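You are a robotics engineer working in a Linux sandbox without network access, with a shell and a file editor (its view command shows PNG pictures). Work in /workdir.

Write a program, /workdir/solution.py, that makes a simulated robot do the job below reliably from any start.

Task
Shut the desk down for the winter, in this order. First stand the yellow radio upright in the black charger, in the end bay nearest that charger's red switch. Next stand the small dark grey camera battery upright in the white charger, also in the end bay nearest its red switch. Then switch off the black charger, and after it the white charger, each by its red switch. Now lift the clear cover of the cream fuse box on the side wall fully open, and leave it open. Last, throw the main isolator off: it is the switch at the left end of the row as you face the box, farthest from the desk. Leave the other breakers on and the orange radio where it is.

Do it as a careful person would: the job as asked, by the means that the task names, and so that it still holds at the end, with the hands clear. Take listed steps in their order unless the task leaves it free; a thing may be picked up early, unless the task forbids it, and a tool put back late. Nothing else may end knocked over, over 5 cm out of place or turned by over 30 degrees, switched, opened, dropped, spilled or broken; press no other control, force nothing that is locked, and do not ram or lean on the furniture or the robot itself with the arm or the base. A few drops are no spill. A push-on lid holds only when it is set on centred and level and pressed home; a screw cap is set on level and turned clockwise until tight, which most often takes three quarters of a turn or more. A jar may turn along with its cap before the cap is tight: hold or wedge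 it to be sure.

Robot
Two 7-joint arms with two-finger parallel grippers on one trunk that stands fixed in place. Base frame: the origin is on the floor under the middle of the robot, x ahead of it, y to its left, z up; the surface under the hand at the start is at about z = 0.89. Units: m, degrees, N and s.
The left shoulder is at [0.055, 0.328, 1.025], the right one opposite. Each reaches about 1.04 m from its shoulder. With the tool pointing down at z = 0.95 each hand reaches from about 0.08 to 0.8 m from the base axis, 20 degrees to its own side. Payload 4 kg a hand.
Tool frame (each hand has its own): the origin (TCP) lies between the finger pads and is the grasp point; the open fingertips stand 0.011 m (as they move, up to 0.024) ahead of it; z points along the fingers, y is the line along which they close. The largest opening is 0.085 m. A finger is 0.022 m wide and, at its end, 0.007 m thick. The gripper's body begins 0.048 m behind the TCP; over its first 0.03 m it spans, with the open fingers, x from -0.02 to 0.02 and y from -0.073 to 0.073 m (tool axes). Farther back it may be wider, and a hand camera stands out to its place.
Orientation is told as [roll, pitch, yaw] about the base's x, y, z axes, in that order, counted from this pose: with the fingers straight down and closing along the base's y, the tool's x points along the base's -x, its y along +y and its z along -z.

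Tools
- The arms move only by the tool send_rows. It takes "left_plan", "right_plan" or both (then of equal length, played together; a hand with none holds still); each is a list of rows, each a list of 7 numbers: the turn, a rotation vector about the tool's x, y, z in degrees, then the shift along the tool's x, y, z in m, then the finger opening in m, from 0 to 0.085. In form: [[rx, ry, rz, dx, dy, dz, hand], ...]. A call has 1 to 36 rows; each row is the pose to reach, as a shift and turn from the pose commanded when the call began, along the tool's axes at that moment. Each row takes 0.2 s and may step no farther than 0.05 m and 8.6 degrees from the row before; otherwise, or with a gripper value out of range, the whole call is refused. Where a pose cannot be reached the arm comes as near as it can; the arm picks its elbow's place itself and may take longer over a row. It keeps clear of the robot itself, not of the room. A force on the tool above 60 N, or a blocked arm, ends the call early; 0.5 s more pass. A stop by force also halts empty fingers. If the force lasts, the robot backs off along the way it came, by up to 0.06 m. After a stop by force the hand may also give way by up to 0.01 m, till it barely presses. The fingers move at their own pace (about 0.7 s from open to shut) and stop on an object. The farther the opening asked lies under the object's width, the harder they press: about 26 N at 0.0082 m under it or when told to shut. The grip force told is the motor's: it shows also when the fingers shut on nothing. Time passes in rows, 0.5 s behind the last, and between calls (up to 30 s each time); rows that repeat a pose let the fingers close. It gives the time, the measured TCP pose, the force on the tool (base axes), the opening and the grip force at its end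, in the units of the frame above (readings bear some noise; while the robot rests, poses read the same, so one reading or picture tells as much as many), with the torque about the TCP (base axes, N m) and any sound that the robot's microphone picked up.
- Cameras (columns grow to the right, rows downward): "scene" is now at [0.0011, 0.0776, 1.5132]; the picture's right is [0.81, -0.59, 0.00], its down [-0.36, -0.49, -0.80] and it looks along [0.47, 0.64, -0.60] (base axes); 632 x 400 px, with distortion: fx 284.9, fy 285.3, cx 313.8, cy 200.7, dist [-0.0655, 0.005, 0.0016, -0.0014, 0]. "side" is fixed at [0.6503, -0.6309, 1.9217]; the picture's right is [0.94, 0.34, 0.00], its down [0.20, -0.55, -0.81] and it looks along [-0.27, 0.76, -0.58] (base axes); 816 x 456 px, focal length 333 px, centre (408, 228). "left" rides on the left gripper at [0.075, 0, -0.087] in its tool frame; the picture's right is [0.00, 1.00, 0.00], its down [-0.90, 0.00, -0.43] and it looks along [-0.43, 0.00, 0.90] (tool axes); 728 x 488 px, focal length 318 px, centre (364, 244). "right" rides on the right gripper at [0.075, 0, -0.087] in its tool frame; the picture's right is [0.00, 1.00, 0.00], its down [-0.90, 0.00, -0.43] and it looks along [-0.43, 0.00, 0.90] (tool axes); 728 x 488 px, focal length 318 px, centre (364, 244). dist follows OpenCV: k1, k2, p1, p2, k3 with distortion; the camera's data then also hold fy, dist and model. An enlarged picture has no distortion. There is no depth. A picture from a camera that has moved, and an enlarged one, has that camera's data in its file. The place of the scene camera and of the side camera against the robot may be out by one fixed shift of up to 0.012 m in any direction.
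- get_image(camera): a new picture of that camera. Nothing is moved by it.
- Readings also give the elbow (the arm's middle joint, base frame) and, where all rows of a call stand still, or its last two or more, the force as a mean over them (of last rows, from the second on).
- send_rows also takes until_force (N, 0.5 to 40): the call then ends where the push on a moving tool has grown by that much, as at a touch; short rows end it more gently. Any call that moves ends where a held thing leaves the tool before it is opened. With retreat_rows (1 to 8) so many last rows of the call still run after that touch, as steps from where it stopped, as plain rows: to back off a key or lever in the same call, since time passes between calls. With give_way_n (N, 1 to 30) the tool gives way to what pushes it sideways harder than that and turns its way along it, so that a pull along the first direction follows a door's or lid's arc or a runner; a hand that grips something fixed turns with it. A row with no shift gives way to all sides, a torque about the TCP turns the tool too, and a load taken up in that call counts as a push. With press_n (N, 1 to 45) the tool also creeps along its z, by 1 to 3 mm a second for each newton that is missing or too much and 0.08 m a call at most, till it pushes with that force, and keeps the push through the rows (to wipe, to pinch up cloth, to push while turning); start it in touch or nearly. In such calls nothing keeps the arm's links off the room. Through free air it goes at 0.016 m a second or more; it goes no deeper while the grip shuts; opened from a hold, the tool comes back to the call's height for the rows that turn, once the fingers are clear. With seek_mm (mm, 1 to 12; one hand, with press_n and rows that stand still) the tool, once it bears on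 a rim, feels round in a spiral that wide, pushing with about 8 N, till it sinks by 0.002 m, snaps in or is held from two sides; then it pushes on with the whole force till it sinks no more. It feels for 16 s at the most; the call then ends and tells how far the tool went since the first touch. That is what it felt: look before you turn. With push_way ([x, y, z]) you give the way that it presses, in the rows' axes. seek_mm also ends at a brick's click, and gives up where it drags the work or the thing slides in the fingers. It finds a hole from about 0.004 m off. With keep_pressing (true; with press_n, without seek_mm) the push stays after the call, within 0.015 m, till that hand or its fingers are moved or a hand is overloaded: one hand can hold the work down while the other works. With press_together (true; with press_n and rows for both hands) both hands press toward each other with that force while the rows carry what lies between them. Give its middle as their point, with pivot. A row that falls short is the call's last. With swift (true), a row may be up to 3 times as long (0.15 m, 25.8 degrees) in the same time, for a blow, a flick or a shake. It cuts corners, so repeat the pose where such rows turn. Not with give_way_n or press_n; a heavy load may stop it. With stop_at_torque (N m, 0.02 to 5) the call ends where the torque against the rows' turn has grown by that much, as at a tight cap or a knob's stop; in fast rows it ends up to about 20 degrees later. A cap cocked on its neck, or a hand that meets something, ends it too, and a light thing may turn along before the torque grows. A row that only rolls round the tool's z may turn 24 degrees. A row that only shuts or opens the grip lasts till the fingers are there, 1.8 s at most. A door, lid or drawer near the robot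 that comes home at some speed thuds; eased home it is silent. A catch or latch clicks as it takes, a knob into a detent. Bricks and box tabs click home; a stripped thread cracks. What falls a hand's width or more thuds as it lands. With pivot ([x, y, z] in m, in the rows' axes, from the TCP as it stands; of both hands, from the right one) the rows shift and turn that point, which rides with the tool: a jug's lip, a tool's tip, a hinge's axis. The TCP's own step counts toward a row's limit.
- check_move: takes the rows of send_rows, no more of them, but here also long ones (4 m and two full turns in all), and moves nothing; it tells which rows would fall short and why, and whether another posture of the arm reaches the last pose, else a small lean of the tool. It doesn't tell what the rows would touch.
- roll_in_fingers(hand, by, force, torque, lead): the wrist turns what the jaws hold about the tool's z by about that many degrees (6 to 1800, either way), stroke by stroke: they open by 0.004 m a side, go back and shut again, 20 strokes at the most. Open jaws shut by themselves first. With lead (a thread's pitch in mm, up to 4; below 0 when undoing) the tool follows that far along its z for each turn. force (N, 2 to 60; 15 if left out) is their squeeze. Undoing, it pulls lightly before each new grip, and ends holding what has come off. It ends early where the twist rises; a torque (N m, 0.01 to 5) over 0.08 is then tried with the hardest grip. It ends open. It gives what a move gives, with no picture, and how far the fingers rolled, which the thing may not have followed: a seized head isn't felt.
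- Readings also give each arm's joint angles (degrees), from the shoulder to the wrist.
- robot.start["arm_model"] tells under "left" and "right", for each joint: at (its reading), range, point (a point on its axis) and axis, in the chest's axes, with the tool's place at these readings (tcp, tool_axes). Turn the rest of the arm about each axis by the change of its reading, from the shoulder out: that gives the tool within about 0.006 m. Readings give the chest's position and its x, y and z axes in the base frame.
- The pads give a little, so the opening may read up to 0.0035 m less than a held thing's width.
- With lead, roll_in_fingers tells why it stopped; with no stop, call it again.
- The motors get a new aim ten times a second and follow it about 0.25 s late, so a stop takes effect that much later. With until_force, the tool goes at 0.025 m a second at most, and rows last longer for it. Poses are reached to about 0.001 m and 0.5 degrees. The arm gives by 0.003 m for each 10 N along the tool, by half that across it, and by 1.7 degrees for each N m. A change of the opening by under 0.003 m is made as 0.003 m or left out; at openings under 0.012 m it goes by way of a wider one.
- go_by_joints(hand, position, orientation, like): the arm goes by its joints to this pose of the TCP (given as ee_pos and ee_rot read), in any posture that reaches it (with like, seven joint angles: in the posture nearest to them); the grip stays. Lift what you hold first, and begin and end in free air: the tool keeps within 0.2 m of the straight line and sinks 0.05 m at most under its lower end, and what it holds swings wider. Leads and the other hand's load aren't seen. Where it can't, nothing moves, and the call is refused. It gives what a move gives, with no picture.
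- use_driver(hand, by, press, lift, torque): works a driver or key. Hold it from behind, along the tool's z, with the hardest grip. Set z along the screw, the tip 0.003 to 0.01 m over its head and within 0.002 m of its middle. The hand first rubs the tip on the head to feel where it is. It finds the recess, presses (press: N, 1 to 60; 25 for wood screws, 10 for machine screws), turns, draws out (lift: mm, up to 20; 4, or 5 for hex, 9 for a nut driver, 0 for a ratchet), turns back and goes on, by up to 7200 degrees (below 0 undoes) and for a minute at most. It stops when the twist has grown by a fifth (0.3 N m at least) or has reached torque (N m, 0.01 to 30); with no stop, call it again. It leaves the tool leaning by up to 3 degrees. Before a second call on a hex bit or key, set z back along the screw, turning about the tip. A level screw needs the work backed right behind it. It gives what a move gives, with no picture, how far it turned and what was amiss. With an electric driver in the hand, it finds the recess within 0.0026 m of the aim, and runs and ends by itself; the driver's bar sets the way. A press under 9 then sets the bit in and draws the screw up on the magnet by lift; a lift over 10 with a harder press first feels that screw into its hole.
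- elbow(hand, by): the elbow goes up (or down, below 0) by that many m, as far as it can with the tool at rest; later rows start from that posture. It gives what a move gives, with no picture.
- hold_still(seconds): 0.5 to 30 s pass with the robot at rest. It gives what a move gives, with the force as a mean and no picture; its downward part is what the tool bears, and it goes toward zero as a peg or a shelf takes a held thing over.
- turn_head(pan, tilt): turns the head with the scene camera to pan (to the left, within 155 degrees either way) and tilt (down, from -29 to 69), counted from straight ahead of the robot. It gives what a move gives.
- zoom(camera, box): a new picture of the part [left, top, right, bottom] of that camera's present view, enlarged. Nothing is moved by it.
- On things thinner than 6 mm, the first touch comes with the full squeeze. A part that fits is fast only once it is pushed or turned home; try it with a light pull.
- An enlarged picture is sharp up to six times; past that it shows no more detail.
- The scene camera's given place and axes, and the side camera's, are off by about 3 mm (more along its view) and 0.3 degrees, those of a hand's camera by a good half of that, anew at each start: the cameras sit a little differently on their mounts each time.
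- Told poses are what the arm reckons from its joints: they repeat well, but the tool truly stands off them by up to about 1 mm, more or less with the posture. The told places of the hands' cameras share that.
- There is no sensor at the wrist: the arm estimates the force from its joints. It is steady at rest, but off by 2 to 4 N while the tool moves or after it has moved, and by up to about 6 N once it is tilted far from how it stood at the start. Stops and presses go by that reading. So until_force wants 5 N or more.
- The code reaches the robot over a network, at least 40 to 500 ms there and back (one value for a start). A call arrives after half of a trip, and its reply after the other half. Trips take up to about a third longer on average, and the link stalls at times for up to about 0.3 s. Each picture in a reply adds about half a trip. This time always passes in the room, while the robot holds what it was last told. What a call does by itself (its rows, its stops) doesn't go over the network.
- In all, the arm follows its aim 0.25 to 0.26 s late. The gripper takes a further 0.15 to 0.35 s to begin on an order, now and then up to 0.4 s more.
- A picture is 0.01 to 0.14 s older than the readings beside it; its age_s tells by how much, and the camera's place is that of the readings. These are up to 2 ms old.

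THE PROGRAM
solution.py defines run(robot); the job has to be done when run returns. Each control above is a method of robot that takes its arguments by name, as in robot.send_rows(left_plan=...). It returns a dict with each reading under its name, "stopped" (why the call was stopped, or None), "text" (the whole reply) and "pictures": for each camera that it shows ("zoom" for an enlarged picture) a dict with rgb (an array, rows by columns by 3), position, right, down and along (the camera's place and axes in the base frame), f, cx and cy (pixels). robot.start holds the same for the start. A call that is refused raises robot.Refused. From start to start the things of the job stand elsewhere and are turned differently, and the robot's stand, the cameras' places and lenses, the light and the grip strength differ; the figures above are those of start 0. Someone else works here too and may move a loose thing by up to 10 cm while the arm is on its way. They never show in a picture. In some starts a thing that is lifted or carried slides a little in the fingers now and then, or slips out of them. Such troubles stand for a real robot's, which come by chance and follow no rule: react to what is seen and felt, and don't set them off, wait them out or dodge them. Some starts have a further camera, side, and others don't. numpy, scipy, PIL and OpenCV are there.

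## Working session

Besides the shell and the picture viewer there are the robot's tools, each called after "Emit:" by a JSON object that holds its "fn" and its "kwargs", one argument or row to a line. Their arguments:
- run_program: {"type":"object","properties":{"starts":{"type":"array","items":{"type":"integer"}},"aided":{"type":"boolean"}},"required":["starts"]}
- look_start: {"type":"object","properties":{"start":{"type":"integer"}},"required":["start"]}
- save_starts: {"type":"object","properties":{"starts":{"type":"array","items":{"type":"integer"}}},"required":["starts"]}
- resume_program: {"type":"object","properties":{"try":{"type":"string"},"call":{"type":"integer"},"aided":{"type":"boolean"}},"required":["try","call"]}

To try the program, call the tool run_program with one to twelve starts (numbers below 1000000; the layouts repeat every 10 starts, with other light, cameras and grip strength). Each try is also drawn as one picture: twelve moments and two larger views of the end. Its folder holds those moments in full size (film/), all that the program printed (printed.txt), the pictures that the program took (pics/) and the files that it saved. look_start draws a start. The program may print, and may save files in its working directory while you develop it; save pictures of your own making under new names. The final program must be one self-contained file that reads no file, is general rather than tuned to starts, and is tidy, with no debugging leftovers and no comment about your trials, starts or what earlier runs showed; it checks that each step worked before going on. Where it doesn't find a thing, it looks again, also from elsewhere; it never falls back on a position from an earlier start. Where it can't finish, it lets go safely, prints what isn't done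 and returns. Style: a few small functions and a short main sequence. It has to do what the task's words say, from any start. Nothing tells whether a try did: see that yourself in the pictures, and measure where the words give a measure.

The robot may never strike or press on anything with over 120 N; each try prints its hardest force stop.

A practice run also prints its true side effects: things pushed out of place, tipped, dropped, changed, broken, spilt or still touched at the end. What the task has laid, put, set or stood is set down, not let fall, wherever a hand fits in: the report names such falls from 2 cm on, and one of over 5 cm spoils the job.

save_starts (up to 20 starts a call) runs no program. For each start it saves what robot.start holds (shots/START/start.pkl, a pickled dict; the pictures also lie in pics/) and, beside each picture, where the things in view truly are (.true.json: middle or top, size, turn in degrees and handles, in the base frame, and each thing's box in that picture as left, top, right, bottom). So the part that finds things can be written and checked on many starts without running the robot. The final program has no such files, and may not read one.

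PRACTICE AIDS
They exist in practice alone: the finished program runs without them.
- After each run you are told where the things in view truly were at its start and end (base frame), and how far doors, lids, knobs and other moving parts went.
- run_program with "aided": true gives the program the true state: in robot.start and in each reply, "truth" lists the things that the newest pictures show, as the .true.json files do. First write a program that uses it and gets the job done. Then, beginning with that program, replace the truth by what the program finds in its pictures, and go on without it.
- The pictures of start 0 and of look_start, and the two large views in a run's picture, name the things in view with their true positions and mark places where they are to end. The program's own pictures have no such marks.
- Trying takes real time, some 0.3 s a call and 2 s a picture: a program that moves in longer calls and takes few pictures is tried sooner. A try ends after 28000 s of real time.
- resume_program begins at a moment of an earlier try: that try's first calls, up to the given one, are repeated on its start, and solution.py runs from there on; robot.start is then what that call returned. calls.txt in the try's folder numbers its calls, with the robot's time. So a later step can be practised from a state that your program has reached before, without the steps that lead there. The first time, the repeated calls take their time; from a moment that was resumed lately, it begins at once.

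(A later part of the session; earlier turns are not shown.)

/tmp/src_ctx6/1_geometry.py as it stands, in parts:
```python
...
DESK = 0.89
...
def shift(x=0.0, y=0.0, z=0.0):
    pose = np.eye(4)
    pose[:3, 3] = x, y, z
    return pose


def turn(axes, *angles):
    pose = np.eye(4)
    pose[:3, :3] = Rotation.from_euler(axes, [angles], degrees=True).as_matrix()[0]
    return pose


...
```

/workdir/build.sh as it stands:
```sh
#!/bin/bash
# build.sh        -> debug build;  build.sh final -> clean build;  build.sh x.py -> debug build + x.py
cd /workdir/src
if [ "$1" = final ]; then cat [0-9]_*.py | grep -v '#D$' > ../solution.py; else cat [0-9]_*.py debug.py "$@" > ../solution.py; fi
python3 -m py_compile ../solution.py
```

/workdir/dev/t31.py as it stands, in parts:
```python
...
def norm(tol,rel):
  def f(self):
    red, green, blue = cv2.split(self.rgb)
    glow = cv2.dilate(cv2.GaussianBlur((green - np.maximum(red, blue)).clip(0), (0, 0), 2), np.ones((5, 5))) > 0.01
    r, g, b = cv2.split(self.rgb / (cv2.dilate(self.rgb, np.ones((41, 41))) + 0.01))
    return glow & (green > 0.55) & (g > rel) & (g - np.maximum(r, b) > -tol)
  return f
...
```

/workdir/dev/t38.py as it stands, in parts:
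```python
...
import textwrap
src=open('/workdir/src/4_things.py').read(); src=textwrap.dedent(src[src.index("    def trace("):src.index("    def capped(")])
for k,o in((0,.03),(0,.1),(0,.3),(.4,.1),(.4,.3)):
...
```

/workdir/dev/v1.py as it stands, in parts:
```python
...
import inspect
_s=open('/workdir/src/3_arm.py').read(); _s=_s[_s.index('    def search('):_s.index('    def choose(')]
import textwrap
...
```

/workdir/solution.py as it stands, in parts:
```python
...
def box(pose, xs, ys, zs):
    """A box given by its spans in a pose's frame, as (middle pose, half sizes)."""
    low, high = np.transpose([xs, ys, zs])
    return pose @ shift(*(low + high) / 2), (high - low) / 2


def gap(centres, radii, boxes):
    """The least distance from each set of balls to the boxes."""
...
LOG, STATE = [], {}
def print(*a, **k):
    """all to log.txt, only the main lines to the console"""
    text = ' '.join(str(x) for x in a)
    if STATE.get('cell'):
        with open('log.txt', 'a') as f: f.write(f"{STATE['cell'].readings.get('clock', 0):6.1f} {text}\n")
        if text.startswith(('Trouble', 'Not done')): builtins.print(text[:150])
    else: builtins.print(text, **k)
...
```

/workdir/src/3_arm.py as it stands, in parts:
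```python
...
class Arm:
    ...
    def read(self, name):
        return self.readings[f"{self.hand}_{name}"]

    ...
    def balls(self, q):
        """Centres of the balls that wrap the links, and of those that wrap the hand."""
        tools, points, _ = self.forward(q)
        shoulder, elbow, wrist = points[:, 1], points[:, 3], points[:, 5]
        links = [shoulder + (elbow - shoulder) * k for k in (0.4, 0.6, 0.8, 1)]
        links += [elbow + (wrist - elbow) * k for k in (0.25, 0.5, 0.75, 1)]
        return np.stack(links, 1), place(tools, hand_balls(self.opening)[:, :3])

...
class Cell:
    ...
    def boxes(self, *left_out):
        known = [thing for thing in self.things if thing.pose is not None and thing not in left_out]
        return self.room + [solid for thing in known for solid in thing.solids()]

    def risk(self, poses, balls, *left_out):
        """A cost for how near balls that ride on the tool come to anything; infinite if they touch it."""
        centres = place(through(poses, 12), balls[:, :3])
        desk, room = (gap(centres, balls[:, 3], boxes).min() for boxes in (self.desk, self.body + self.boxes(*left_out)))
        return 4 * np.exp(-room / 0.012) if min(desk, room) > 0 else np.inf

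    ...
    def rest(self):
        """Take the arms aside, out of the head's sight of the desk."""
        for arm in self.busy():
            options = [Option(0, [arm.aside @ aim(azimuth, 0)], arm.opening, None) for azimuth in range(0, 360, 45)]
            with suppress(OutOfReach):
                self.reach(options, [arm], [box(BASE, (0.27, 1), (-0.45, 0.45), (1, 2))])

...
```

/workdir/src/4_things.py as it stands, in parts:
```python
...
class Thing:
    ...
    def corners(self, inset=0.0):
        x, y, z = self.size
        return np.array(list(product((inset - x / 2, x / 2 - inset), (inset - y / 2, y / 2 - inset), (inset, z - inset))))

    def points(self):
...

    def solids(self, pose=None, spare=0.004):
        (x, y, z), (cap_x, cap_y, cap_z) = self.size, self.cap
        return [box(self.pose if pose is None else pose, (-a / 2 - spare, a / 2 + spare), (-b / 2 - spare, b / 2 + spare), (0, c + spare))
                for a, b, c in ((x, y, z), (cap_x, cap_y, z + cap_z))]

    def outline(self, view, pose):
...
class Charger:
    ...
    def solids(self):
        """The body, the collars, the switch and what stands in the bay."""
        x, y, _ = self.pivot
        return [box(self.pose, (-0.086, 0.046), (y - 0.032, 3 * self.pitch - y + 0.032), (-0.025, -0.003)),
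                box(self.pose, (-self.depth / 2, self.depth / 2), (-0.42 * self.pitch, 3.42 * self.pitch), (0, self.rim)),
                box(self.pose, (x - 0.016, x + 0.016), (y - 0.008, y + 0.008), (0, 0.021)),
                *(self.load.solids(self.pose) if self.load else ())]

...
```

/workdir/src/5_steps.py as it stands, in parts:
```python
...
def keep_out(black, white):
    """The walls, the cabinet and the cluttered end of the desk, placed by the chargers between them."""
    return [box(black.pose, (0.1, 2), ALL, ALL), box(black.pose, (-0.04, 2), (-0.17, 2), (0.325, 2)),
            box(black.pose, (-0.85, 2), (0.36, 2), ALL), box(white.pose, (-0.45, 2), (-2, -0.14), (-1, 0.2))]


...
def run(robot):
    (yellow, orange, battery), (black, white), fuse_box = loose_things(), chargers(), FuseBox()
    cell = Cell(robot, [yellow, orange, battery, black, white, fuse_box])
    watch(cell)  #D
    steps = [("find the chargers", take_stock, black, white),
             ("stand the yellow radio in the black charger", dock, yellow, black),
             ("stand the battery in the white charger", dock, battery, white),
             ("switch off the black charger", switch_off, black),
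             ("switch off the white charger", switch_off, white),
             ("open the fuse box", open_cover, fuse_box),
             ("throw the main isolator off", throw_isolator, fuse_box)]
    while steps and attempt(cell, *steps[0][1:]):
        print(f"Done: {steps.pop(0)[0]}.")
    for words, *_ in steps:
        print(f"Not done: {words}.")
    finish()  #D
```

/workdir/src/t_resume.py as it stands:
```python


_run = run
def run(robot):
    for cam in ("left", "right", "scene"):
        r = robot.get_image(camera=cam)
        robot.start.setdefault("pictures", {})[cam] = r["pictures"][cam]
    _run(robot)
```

```bash
cd /workdir && head -30 runs/028_start121/log.txt; ls runs/028_start121/pics | head -60; cat mont.py
```

```text
 144.4    plan right e1 cost 3.4 own 0.0/0.0 of 8
 152.5    battery: score 0.91 [0.6470 -0.2334 0.8900] yaw 92.4 tilt 0.0 [0.91, 0.91, 0.66, 0.65]
 156.6    orange radio: score 0.96 [0.8628 -0.1804 0.8900] yaw 43.0 tilt 0.0 [0.96]
 160.3    white charger: found of 10 [0.7052 -0.6548 0.9157] yaw 45.3 tilt 0.0
 160.3    yellow radio: score 0.93 [0.8630 -0.3424 0.8900] yaw 48.1 tilt 0.0 [0.93]
 170.0    plan right e4 cost 3.7 own 0.8/0.0 of 6
 194.1    off by [ -1. -11.  12.   0. -19.  10.  15.]
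 194.1    plan right e0 cost 2.5 own 0.0/0.0 of 8
 203.3 Trouble: the black charger is nowhere to be seen.
 203.3    plan right e0 cost 1.4 own 0.0/0.0 of 6
 214.3    white charger: found of 14 [0.6892 -0.6506 0.9164] yaw 45.0 tilt 0.0
 214.3    yellow radio: score 0.64 [0.8517 -0.3401 0.8900] yaw 45.7 tilt 0.0 [0.64]
 214.3    battery: score 0.27 [0.5411 -0.8002 0.8900] yaw -151.4 tilt 0.0 [0.31, 0.27]
 214.3    plan right e0 cost 1.0 own 0.0/0.0 of 8
 221.1    off by [ 6.  0.  6.  1.  0. -0. -0.]
 222.8    white charger: found of 10 [0.7052 -0.6550 0.9157] yaw 45.3 tilt 0.0
 222.8    yellow radio: score 0.93 [0.8627 -0.3421 0.8900] yaw -128.6 tilt 0.0 [0.93, 0.9]
 222.8    orange radio: score 0.91 [0.8605 -0.1835 0.8900] yaw 44.1 tilt 0.0 [0.91, 0.91]
 222.8    battery: score 0.93 [0.6475 -0.2378 0.8900] yaw 94.6 tilt 0.0 [0.93, 0.93, 0.93, 0.72]
 240.2    plan right e1 cost 3.1 own 1.0/0.0 of 6
 250.0    off by [ -4. -16.  15.  -0. -25.  16.  19.]
 250.0    plan right e1 cost 3.1 own 1.0/0.0 of 6
 252.6    plan right e0 cost 1.6 own 0.0/0.0 of 8
 261.2    plan right e0 cost 2.4 own 0.8/0.0 of 6
 271.8    plan right e0 cost 1.4 own 0.0/0.0 of 8
 276.9 Trouble: the black charger is nowhere to be seen.
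 276.9    plan right e0 cost 1.6 own 0.0/0.0 of 6
 289.4    white charger: found of 14 [0.6883 -0.6507 0.9167] yaw 44.8 tilt 0.0
 289.4    yellow radio: score 0.73 [0.8504 -0.3391 0.8900] yaw -129.0 tilt 0.0 [0.73]
 289.4    plan right e0 cost 1.0 own 0.0/0.0 of 8
062_left.json
062_left.png
063_right.json
063_right.png
064_scene.json
064_scene.png
068_zoom.json
068_zoom.png
070_zoom.json
070_zoom.png
072_zoom.json
072_zoom.png
074_zoom.json
074_zoom.png
076_zoom.json
076_zoom.png
079_zoom.json
079_zoom.png
081_zoom.json
081_zoom.png
083_zoom.json
083_zoom.png
085_zoom.json
085_zoom.png
087_zoom.json
087_zoom.png
096_zoom.json
096_zoom.png
099_zoom.json
099_zoom.png
102_zoom.json
102_zoom.png
104_zoom.json
104_zoom.png
106_zoom.json
106_zoom.png
108_zoom.json
108_zoom.png
110_zoom.json
110_zoom.png
112_zoom.json
112_zoom.png
114_zoom.json
114_zoom.png
117_zoom.json
117_zoom.png
119_zoom.json
119_zoom.png
123_zoom.json
123_zoom.png
127_zoom.json
127_zoom.png
132_zoom.json
132_zoom.png
135_zoom.json
135_zoom.png
137_zoom.json
137_zoom.png
139_zoom.json
139_zoom.png
import sys,cv2,numpy as np
out=sys.argv[1]; cols=int(sys.argv[2]); sc=float(sys.argv[3])
ims=[cv2.imread(f) for f in sys.argv[4:]]
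h=max(i.shape[0] for i in ims); w=max(i.shape[1] for i in ims)
rows=(len(ims)+cols-1)//cols
M=np.zeros((rows*h,cols*w,3),np.uint8)
for k,i in enumerate(ims):
    M[k//cols*h:k//cols*h+i.shape[0],k%cols*w:k%cols*w+i.shape[1]]=i
cv2.imwrite(out,cv2.resize(M,None,fx=sc,fy=sc,interpolation=cv2.INTER_AREA if sc<1 else cv2.INTER_CUBIC))
```

```bash
cd /workdir/runs/028_start121/pics && python3 ../../../mont.py /workdir/v/m.png 3 0.6 074_zoom.png 076_zoom.png 096_zoom.png 099_zoom.png 102_zoom.png 127_zoom.png 132_zoom.png 135_zoom.png 137_zoom.png
```

```text
(no output)
```

View /workdir/v/m.png

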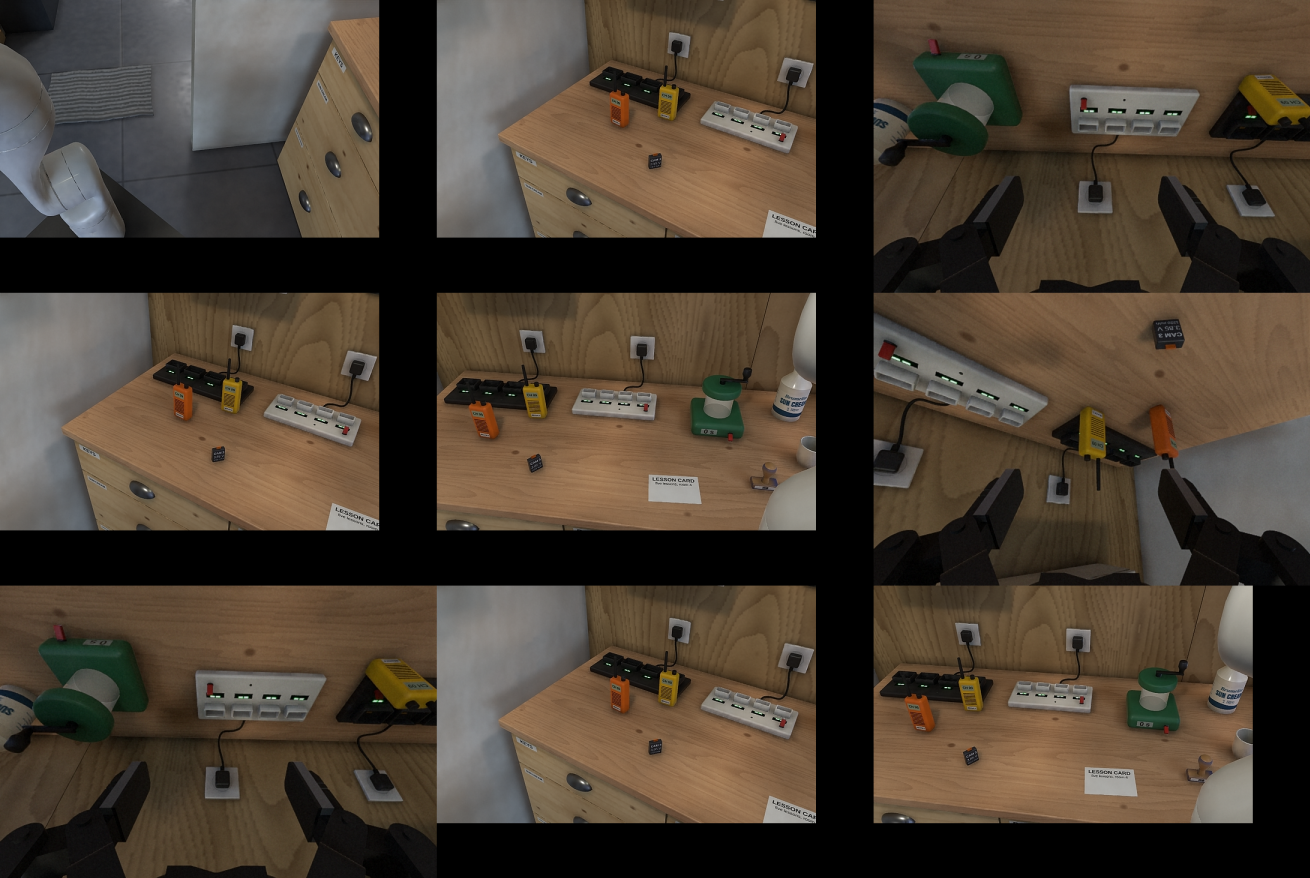

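```bash
cd /workdir && cat > src/t_resume2.py <<'EOF'


_take_stock = take_stock
def take_stock(cell, black, white):
    black.pose = shift(0.948, -0.393, 0.915) @ turn("z", -45) @ shift(0.012, 0.005)
    white.pose = shift(0.689, -0.651, 0.915) @ turn("z", -45) @ shift(0.012, 0.005)
    cell.room, cell.side_wall = keep_out(black, white), black.pose @ shift(y=0.4) @ turn("z", 90)
    cell.things[0].pose = shift(0.677, -0.077, DESK)
EOF
./build.sh t_resume.py t_resume2.py
```

```text
(no output)
```

Emit:
{"fn": "resume_program", "kwargs": {
  "try": "runs/024_start121",
  "call": 45,
  "aided": true
}}

```text
start 121: the program ran to its end; ended at 414 s after 107 calls; force stops 0; side effects: none; picture: runs/029_start121/film.png
truly, at the start (base frame, m): beach radio middle [0.677, -0.077, 0.982], turned -16.0 degrees; radio charger slot four top [0.948, -0.393, 0.915], turned -135.0 degrees; camera battery middle [0.635, -0.236, 0.911], turned -87.0 degrees; camera battery charger slot four top [0.689, -0.651, 0.915], turned -135.0 degrees; camera battery charger switch middle [0.64, -0.617, 0.922], turned to 50.0 degrees (shut 0.0, open 50.0); fuse box cover middle [0.796, 0.301, 1.407], turned to -0.0 degrees (shut 0.0, open 100.0); fuse box main breaker middle [0.725, 0.394, 1.431], turned to 28.0 degrees (shut -28.0, open 28.0); lesson card middle [0.366, -0.479, 0.89], turned -131.0 degrees; rubber stamp middle [0.239, -0.663, 0.929], turned -135.0 degrees; lantern switch middle [0.395, -0.727, 0.911], turned to -0.0 degrees (shut 0.0, open 50.0)
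truly, at the end (base frame, m): beach radio middle [0.942, -0.389, 1.007], turned -136.0 degrees; radio charger slot four top [0.941, -0.389, 0.915], turned -136.0 degrees; camera battery middle [0.685, -0.648, 0.936], turned -136.0 degrees; camera battery charger slot four top [0.684, -0.648, 0.915], turned -136.0 degrees; camera battery charger switch middle [0.629, -0.606, 0.922], turned to -0.0 degrees (shut 0.0, open 50.0); fuse box cover middle [0.781, 0.286, 1.521], turned to 100.0 degrees (shut 0.0, open 100.0); fuse box main breaker middle [0.725, 0.394, 1.414], turned to -28.0 degrees (shut -28.0, open 28.0); fuse box lights breaker middle [0.746, 0.379, 1.429], turned to 28.0 degrees (shut -28.0, open 28.0); fuse box sockets breaker middle [0.759, 0.366, 1.429], turned to 28.0 degrees (shut -28.0, open 28.0); fuse box oven breaker middle [0.874, 0.251, 1.429], turned to 28.0 degrees (shut -28.0, open 28.0); rubber stamp middle [0.239, -0.663, 0.929], turned -135.0 degrees; small pot for sun cream middle [0.218, -0.826, 0.923], turned 16.0 degrees; lantern crank middle [0.448, -0.793, 1.061], turned to 0.0 degrees (shut 0.0, open 360.0); brass token middle [0.065, -0.871, 0.895], turned -136.0 degrees; lesson card middle [0.366, -0.479, 0.89], turned -131.0 degrees; lantern switch middle [0.395, -0.727, 0.911], turned to -0.0 degrees (shut 0.0, open 50.0)
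truly, parts that move: camera battery charger switch turns from 0 (shut) to 50 (open) degrees: 50 at the start, -0 to 50 on the way, -0 at the end; fuse box cover turns from 0 (shut) to 100 (open) degrees: -0 at the start, -0 to 100 on the way, 100 at the end; fuse box main breaker turns from -28 (shut) to 28 (open) degrees: 28 at the start, -28 to 28 on the way, -28 at the end; lantern switch turns from 0 (shut) to 50 (open) degrees: -0 at the start, -0 to -0 on the way, -0 at the end; first aid cabinet door turns from 0 (shut) to 105 (open) degrees: 0 at the start, 0 to 0 on the way, 0 at the end; lantern crank turns from 0 (shut) to 360 (open) degrees: 0 at the start, 0 to 0 on the way, 0 at the end; keys drawer of the desk slides from 0 (shut) to 420 (open) mm: 0 at the start, 0 to 0 on the way, 0 at the end; radio charger switch turns from 0 (shut) to 50 (open) degrees: 50 at the start, -0 to 50 on the way, -0 at the end
Trouble: the right hand fell 0.009 m short.
```

```bash
cd /workdir && cut -c1-170 runs/029_start121/log.txt | head -70
```

```text
 144.4 Done: find the chargers.
 144.4    plan right e0 cost 1.3 own 0.0/0.0 of 8
 153.4    yellow radio: score 0.00 [0.6770 -0.0770 0.8900] yaw 90.0 tilt 0.0 [0.0]
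 153.4    battery: score 0.93 [0.6458 -0.2362 0.8900] yaw -87.7 tilt 0.0 [0.93, 0.93, 0.68, 0.59]
 157.0    yellow radio: score 0.93 [0.8626 -0.3420 0.8900] yaw 50.7 tilt 0.0 [0.93, 0.0]
 157.0    orange radio: score 0.96 [0.8611 -0.1836 0.8900] yaw 43.7 tilt 0.0 [0.96]
 157.0    plan right e0 cost 1.5 own 0.6/0.0 of 6
 164.2    black charger: found of 8 [0.9480 -0.3922 0.9165] yaw 45.0 tilt 0.0
 164.2    yellow radio: score 0.93 [0.8479 -0.3406 0.8900] yaw -133.6 tilt 0.0 [0.93, 0.91]
 164.2    orange radio: score 0.79 [0.8481 -0.1807 0.8900] yaw 40.5 tilt 0.0 [0.79, 0.7]
 164.2       ? black charger not in view
 164.2       = yellow radio err [ 0.4 -0.2  0. ] yaw -2.5 tilt 0.0/0 foot 0.89
 164.2    plan right e0 cost 1.1 own 0.0/0.0 of 8
 171.6    plan right e0 cost 9.9 own 6.9/6.9 of 9
 180.2    yellow radio: score 0.80 [0.8479 -0.3400 0.8900] yaw 49.2 tilt 0.0 [0.8, 0.8]
 180.2       = yellow radio err [ 0.7 -0.7  0. ] yaw 0.4 tilt 0.0/0 foot 0.89
 182.9    yellow radio: score 0.80 [0.8483 -0.3402 0.8900] yaw 48.7 tilt 0.0 [0.8, 0.8]
 182.9       = yellow radio err [ 0.3 -0.8  0. ] yaw -0.2 tilt 0.0/0 foot 0.89
 189.6       = yellow radio err [ 0.5 -0.3  0.7] yaw -1.0 tilt 0.2/0 foot 0.97
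 189.6    held 0.88
 189.6       = yellow radio err [ 3.  -1.   0.9] yaw -1.0 tilt 0.1/0 foot 0.97
 189.6    black charger: 2 lamps, err 0.0 [0.9464 -0.3905 0.9163] yaw 45.1 tilt 0.0
 189.6       = black charger err [-2.5 -0.6  1.3] yaw 0.1 now 50.0
 195.5    seated -0.1 F [4.5, 1.8, -1.1] off [ 0.3  0.  -0.  -0.1  0.2 -0.1] side 180
 195.5       = in bay [0. 0.] yaw 1.0 tilt 0 foot 0.915
 200.2    plan right e1 cost 3.5 own 1.7/0.5 of 9
 209.2    black charger: 2 lamps, err 0.1 [0.9467 -0.3912 0.9172] yaw 45.2 tilt 0.0
 209.2    display 124 [0.0031 0.009  0.    ]
 209.2 Done: stand the yellow radio in the black charger.
 209.2    plan right e0 cost 1.3 own 0.0/0.0 of 8
 218.8    battery: score 0.94 [0.6475 -0.2379 0.8900] yaw -87.3 tilt 0.0 [0.94, 0.94, 0.94, 0.7]
 218.8    orange radio: score 0.96 [0.8606 -0.1838 0.8900] yaw 43.7 tilt 0.0 [0.96, 0.96]
 218.8    plan right e0 cost 0.7 own 0.0/0.0 of 6
 229.1    white charger: found of 14 [0.6871 -0.6494 0.9186] yaw 44.8 tilt 0.0
 229.1       = white charger err [-2.9  0.2  3.6] yaw -0.2 now 50.0
 229.1       = battery err [-12.4   2.6   0. ] yaw 0.2 tilt 0.0/0 foot 0.89
 229.1    plan right e0 cost 1.0 own 0.0/0.0 of 8
 235.2    plan right e0 cost 5.2 own 3.1/3.1 of 48
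 246.6    battery: score 0.94 [0.6352 -0.2358 0.8900] yaw -87.6 tilt 0.0 [0.94, 0.93, 0.72, 0.33]
 246.6       = battery err [-0.2 -0.1  0. ] yaw -0.4 tilt 0.0/0 foot 0.89
 248.9    battery: score 0.94 [0.6363 -0.2359 0.8900] yaw 92.7 tilt 0.0 [0.94, 0.94, 0.94, 0.26]
 248.9       = battery err [-1.3 -0.   0. ] yaw -0.3 tilt 0.0/0 foot 0.89
 258.2       = battery err [-0.9 -0.2 -0.7] yaw 0.2 tilt 0.4/0 foot 0.973
 258.2    held 0.93
 258.2       = battery err [ 1.7 -0.3  1.9] yaw 0.2 tilt 0.7/0 foot 0.973
 258.2    white charger: found of 14 [0.6892 -0.6497 0.9167] yaw 45.0 tilt 0.0
 258.2       = white charger err [-1.1  1.4  1.7] yaw -0.0 now 50.0
 263.9    seated 0.5 F [2.0, 0.6, -0.4] off [ 0.  -0.5  0.   0.5 -0.6  0.5] side 180
 263.9       = in bay [0.7 0.7] yaw 0.0 tilt 1 foot 0.915
 268.6    plan right e0 cost 1.6 own 0.0/0.0 of 11
 274.3    white charger: found of 10 [0.6880 -0.6499 0.9172] yaw 44.8 tilt 0.0
 274.3    display 81 [0.0032 0.0073 0.    ]
 274.3 Done: stand the battery in the white charger.
 274.3    plan right e0 cost 2.6 own 1.2/0.3 of 9
 279.9    black charger: 2 lamps, err 0.1 [0.9456 -0.3912 0.9176] yaw 45.0 tilt 0.0
 279.9       = black charger err [-2.6 -1.6  2.6] yaw 0.0 now 50.0
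 279.9    lean 0.0026733663617299294
 287.6    black charger: found of 8 [0.9403 -0.3871 0.9168] yaw 43.7 tilt 0.0
 287.6       = black charger err [-2.1 -0.2  1.8] yaw -0.1 now -0.0
 287.6    lean -0.006486430291802212
 287.6 Done: switch off the black charger.
 287.6    plan right e0 cost 1.6 own 0.0/0.0 of 11
 293.2    white charger: found of 10 [0.6880 -0.6498 0.9174] yaw 44.9 tilt 0.0
 293.2       = white charger err [-1.9  0.6  2.4] yaw -0.1 now 50.0
 293.2    lean 0.0032493697981535435
 301.0    white charger: found of 14 [0.6838 -0.6467 0.9169] yaw 43.4 tilt 0.0
 301.0       = white charger err [-1.7  1.4  1.9] yaw -0.4 now -0.0
 301.0    lean -0.00579337480993439
 301.0 Done: switch off the white charger.
 301.0    plan right e0 cost 2.5 own 1.4/0.0 of 9
```

View /workdir/runs/029_start121/film.png

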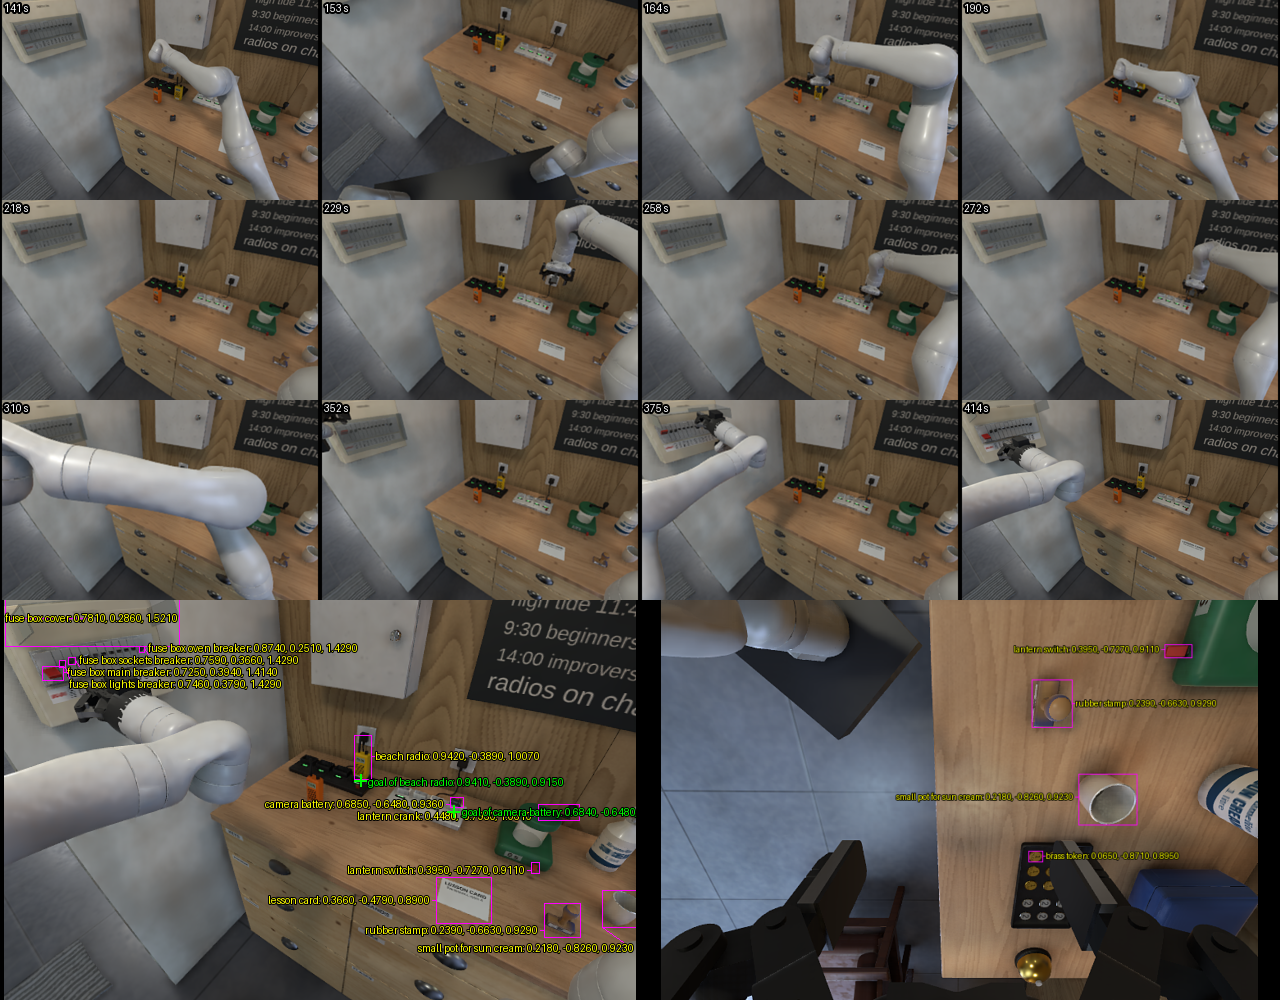

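```bash
cd /workdir && cut -c1-170 runs/029_start121/log.txt | sed -n 70,120p; grep -h "Trouble" runs/02[2-5]*/log.txt | cut -c1-120
```

```text
 301.0    plan right e0 cost 2.5 own 1.4/0.0 of 9
 312.3    plan right e0 cost 2.0 own 1.2/0.0 of 9
 314.5    plan right e0 cost 1.2 own 0.2/0.0 of 9
 317.3    plan right e0 cost 1.0 own 0.0/0.0 of 9
 319.5    plan right e0 cost 1.1 own 0.2/0.0 of 9
 322.6       = fuse box err [-5.3  0.5 -0.4] yaw 0.0 now 28.0
 322.6    plan right e0 cost 1.2 own 0.0/0.0 of 1
 325.6    plan right e0 cost 1.4 own 0.0/0.0 of 8
 336.2 Trouble: the right hand fell 0.009 m short.
 336.2       = fuse box err [-5.3  0.5 -0.4] yaw 0.0 now 28.0
 336.2    plan left e0 cost 1.4 own 0.0/0.0 of 1
 347.6    off by [ 7. -0.  7.  0.  0. -0. -0.]
 347.6    plan left e0 cost 0.7 own 0.0/0.0 of 1
 351.9       = fuse box err [ 1.2 -1.1  0.5] yaw 0.0 now 28.0
 351.9    plan left e0 cost 2.2 own 0.0/0.0 of 15
 379.5    cover True 0.0027 [4.0, 2.5, -3.5]
 379.5       = cover now -0.0
 380.8 Done: open the fuse box.
 380.8       = fuse box err [ 1.2 -1.1  0.5] yaw 0.0 now 28.0
 380.8    plan left e0 cost 1.5 own 0.0/0.0 of 1
 390.3    plan left e0 cost 0.7 own 0.0/0.0 of 1
 394.7       = fuse box err [ 2.1 -0.8 -0.4] yaw 0.0 now 28.0
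 394.7    plan left e0 cost 1.8 own 0.0/0.0 of 6
 402.1    lever [-8.69519900e-18  2.69780088e-04  3.69993016e-05]
 402.1       = breaker now 28.0
 410.5    lever [-6.77308583e-18 -1.43764369e-05 -1.82535866e-02]
 410.5       = breaker now -28.0
 414.1 Done: throw the main isolator off.
 414.1 end real 848
  51.9 Trouble: it is out of reach.
 142.7 Trouble: it is out of reach.
 319.2 Trouble (minor): not found battery
  85.6 Trouble: it is out of reach.
  91.5 Trouble: it is out of reach.
 114.4 Trouble: it is out of reach.
 134.7 Trouble: it is out of reach.
 157.7 Trouble: it is out of reach.
 299.4 Trouble: the black charger is not where it was.
 139.4 Trouble: stopped in row 14 (right hand): the held thing left the tool; the commanded pose is now the measured one
 141.4 Trouble: stopped in row 17 (right hand): the held thing left the tool; the commanded pose is now the measured one
 232.2 Trouble: the black charger is nowhere to be seen.
 323.6 Trouble: the black charger is nowhere to be seen.
 412.8 Trouble: the black charger is nowhere to be seen.
 505.5 Trouble: the black charger is nowhere to be seen.
 591.2 Trouble: the black charger is nowhere to be seen.
 153.1 Trouble: stopped in row 17 (left hand): the held thing left the tool; the commanded pose is now the measured one.
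```

```bash
cd /workdir && python3 - <<'EOF'
def sub(p, a, b):
    s=open(p).read(); assert s.count(a)==1,(p,a,s.count(a)); open(p,'w').write(s.replace(a,b))
T='src/4_things.py'; A='src/3_arm.py'; S='src/5_steps.py'
sub(T,'''        x, y, z = self.size
        return np.array(list(product((inset - x / 2, x / 2 - inset), (inset - y / 2, y / 2 - inset), (inset, z - inset))))
''','''        x, y, z = np.array(self.size) / 2 - inset
        return np.array(list(product((-x, x), (-y, y), (inset, inset + 2 * z))))
''')
sub(T,'''    def solids(self, pose=None, spare=0.004):
        (x, y, z), (cap_x, cap_y, cap_z) = self.size, self.cap
        return [box(self.pose if pose is None else pose, (-a / 2 - spare, a / 2 + spare), (-b / 2 - spare, b / 2 + spare), (0, c + spare))
                for a, b, c in ((x, y, z), (cap_x, cap_y, z + cap_z))]
''','''    def solids(self, pose=None):
        """The body and the cap, with a little to spare."""
        sizes = np.array([self.size, self.cap]) + [(0, 0, 0), (0, 0, self.size[2])] + (0.008, 0.008, 0.004)
        pose = self.pose if pose is None else pose
        return [box(pose, (-x / 2, x / 2), (-y / 2, y / 2), (0, z)) for x, y, z in sizes]
''')
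sub(A,'''        desk, room = (gap(centres, balls[:, 3], boxes).min() for boxes in (self.desk, self.body + self.boxes(*left_out)))
''','''        desk = gap(centres, balls[:, 3], self.desk).min()
        room = gap(centres, balls[:, 3], self.body + self.boxes(*left_out)).min()
''')
sub(S,'''        print(f"Not done: {words}.")
''','''        print(f"Not done: {words}.")
    if steps:
        with suppress(Trouble, robot.Refused):
            cell.rest()
''')
EOF
./build.sh final && awk 'length>120{print FILENAME": "FNR": "length": "$0}' solution.py; wc -l solution.py; python3 - <<'EOF'
import ast,re
src=open('/workdir/solution.py').read(); t=ast.parse(src)
names=[n.name for n in ast.walk(t) if isinstance(n,(ast.FunctionDef,ast.ClassDef))]
names+=[a.asname or a.name for n in ast.walk(t) if isinstance(n,(ast.Import,ast.ImportFrom)) for a in n.names]
names+=[x.id for n in t.body if isinstance(n,ast.Assign) for x in n.targets]
for n in sorted(set(names)):
    if len(re.findall(r'\b'+n+r'\b',src))<2: print('unused',n)
for n in ast.walk(t):
    if isinstance(n,ast.FunctionDef):
        st={x.id for x in ast.walk(n) if isinstance(x,ast.Name) and isinstance(x.ctx,ast.Store)}|{a.arg for a in n.args.args}
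        ld={x.id for x in ast.walk(n) if isinstance(x,ast.Name) and isinstance(x.ctx,ast.Load)}
        u=st-ld-{'_','self'}
        if u: print(n.name,'unused locals',u)
        if n.end_lineno-n.lineno>20: print(n.name,'lines',n.end_lineno-n.lineno+1)
print(re.findall(r'\b(?:check|peek|record|noted|tell|STATE|watch|finish)\(',src))
EOF
```

```text
solution.py: 655: 122:                 box(self.pose, (-self.depth / 2, self.depth / 2), (-0.42 * self.pitch, 3.42 * self.pitch), (0, self.rim)),
solution.py: 739: 123:             if np.linalg.norm(spots.mean(0)) < 0.03 and 0.018 < np.ptp(spots[:, 1]) < 0.045 and np.ptp(spots[:, 2]) < 0.04:
1184 solution.py
unused run
search lines 24
[]
```

```bash
cd /workdir && python3 - <<'EOF'
def sub(p, a, b):
    s=open(p).read(); assert s.count(a)==1,(p,a,s.count(a)); open(p,'w').write(s.replace(a,b))
T='src/4_things.py'
sub(T,'''        x, y, _ = self.pivot
        return [box(self.pose, (-0.086, 0.046), (y - 0.032, 3 * self.pitch - y + 0.032), (-0.025, -0.003)),
                box(self.pose, (-self.depth / 2, self.depth / 2), (-0.42 * self.pitch, 3.42 * self.pitch), (0, self.rim)),
''','''        (x, y, _), half = self.pivot, self.depth / 2
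        return [box(self.pose, (-0.086, 0.046), (y - 0.032, 3 * self.pitch - y + 0.032), (-0.025, -0.003)),
                box(self.pose, (-half, half), (-0.42 * self.pitch, 3.42 * self.pitch), (0, self.rim)),
''')
sub(T,'''            if np.linalg.norm(spots.mean(0)) < 0.03 and 0.018 < np.ptp(spots[:, 1]) < 0.045 and np.ptp(spots[:, 2]) < 0.04:
''','''            _, width, height = np.ptp(spots, axis=0)
            if np.linalg.norm(spots.mean(0)) < 0.03 and 0.018 < width < 0.045 and height < 0.04:
''')
EOF
./build.sh && cd dev && OMP_NUM_THREADS=1 timeout 500 python3 e2e.py 1 0 1 3 2>&1 | tail -12 | cut -c1-250; cd .. && ./build.sh final && awk 'length>120' solution.py; grep -n "#" solution.py; tail -40 solution.py
```

```text
0 ok 36s l0:1 r0:2 |dock l0:1 l0:1 l0:4 l0:2 |dock l0:1 l0:1 l0:1 l1:6 l0:1 |swit l0:2 |swit l0:1 |open l0:1 l0:1 l0:1 l0:0 l0:1 l1:3 l0:1 l1:3 |thro l0:2 l0:1 l0:2
1 ok 52s l0:1 r0:2 |dock r0:1 r0:1 W6789969979999879979969999999 l1:10 l0:1 r0:6 r1:3 |dock r0:1 r0:0 r0:0 r0:5 r0:1 |swit r0:2 |swit r0:1 |open r0:2 r0:2 r0:2 r0:1 r0:1 r0:1 l0:1 l0:2 l0:2 |thro l0:1 l0:0 l0:1
3 ok 24s l0:1 r0:2 |dock r0:1 r0:1 r1:5 r0:2 |dock r0:2 r0:1 r0:1 r0:5 r0:1 |swit r0:2 |swit r0:2 |open r1:4 r0:2 r0:2 r0:1 r0:0 r0:1 l0:1 l0:1 l0:1 l0:2 |thro l0:1 l0:0 l0:1 l0:1 l0:1
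32:# ---------------------------------------------------------------- geometry
105:# ---------------------------------------------------------------- pictures
224:# ---------------------------------------------------------------- the arms
523:# ---------------------------------------------------------------- the things
529:    colours: list       # each of a view: its mask
530:    tone: callable      # of a view: an image that falls off at its edges
531:    size: tuple         # thickness, width and height of the body
533:    cap: tuple          # the same for what stands on top of it: the aerial, or the tab
536:    holds: tuple        # tilts of the fingers, how far their tips go past its near face, and how far below its top
579:            trust = sharp * np.where(normals @ pose[:3, 2] > 0.3, 0.4, 1)       # the cap spoils the upper edge
626:                if view.at(orange, points + 0.006 * normals).mean() < 0.3:      # or it is the other radio's aerial
630:        if score > self.least_score:        # its turn comes out truer where its height is left free
641:    rim: float          # the height of the bays' collars
642:    depth: float        # their outer size from front to back
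643:    pivot: tuple        # of the switch
782:# ---------------------------------------------------------------- looking round
843:# ---------------------------------------------------------------- standing things in their bays
1035:# ---------------------------------------------------------------- the chargers' switches
1077:# ---------------------------------------------------------------- the fuse box
1153:# ---------------------------------------------------------------- the job
        arm.move(before)
        if not arm.send([over], pace=0.005, until_force=8):
            arm.send([down], pace=0.003, until_force=15)
        arm.move(arm.pose @ shift(z=-0.04), look)
    raise Trouble("the isolator stays on")


# ---------------------------------------------------------------- the job

def attempt(cell, step, *things):
    """Try a step a few times, looking for its charger anew after trouble; tells whether it worked."""
    for again in range(6):
        try:
            if again and isinstance(things[-1], Charger):
                with suppress(Trouble):
                    survey(cell, things[-1:], (front_views, head_views))
            step(cell, *things)
            return True
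        except (Trouble, cell.robot.Refused, ValueError) as trouble:
            print(f"Trouble: {trouble}.")
    return False


def run(robot):
    (yellow, orange, battery), (black, white), fuse_box = loose_things(), chargers(), FuseBox()
    cell = Cell(robot, [yellow, orange, battery, black, white, fuse_box])
    steps = [("find the chargers", take_stock, black, white),
             ("stand the yellow radio in the black charger", dock, yellow, black),
             ("stand the battery in the white charger", dock, battery, white),
             ("switch off the black charger", switch_off, black),
             ("switch off the white charger", switch_off, white),
             ("open the fuse box", open_cover, fuse_box),
             ("throw the main isolator off", throw_isolator, fuse_box)]
    while steps and attempt(cell, *steps[0][1:]):
        print(f"Done: {steps.pop(0)[0]}.")
    for words, *_ in steps:
        print(f"Not done: {words}.")
    if steps:
        with suppress(Trouble, robot.Refused):
            cell.rest()
```

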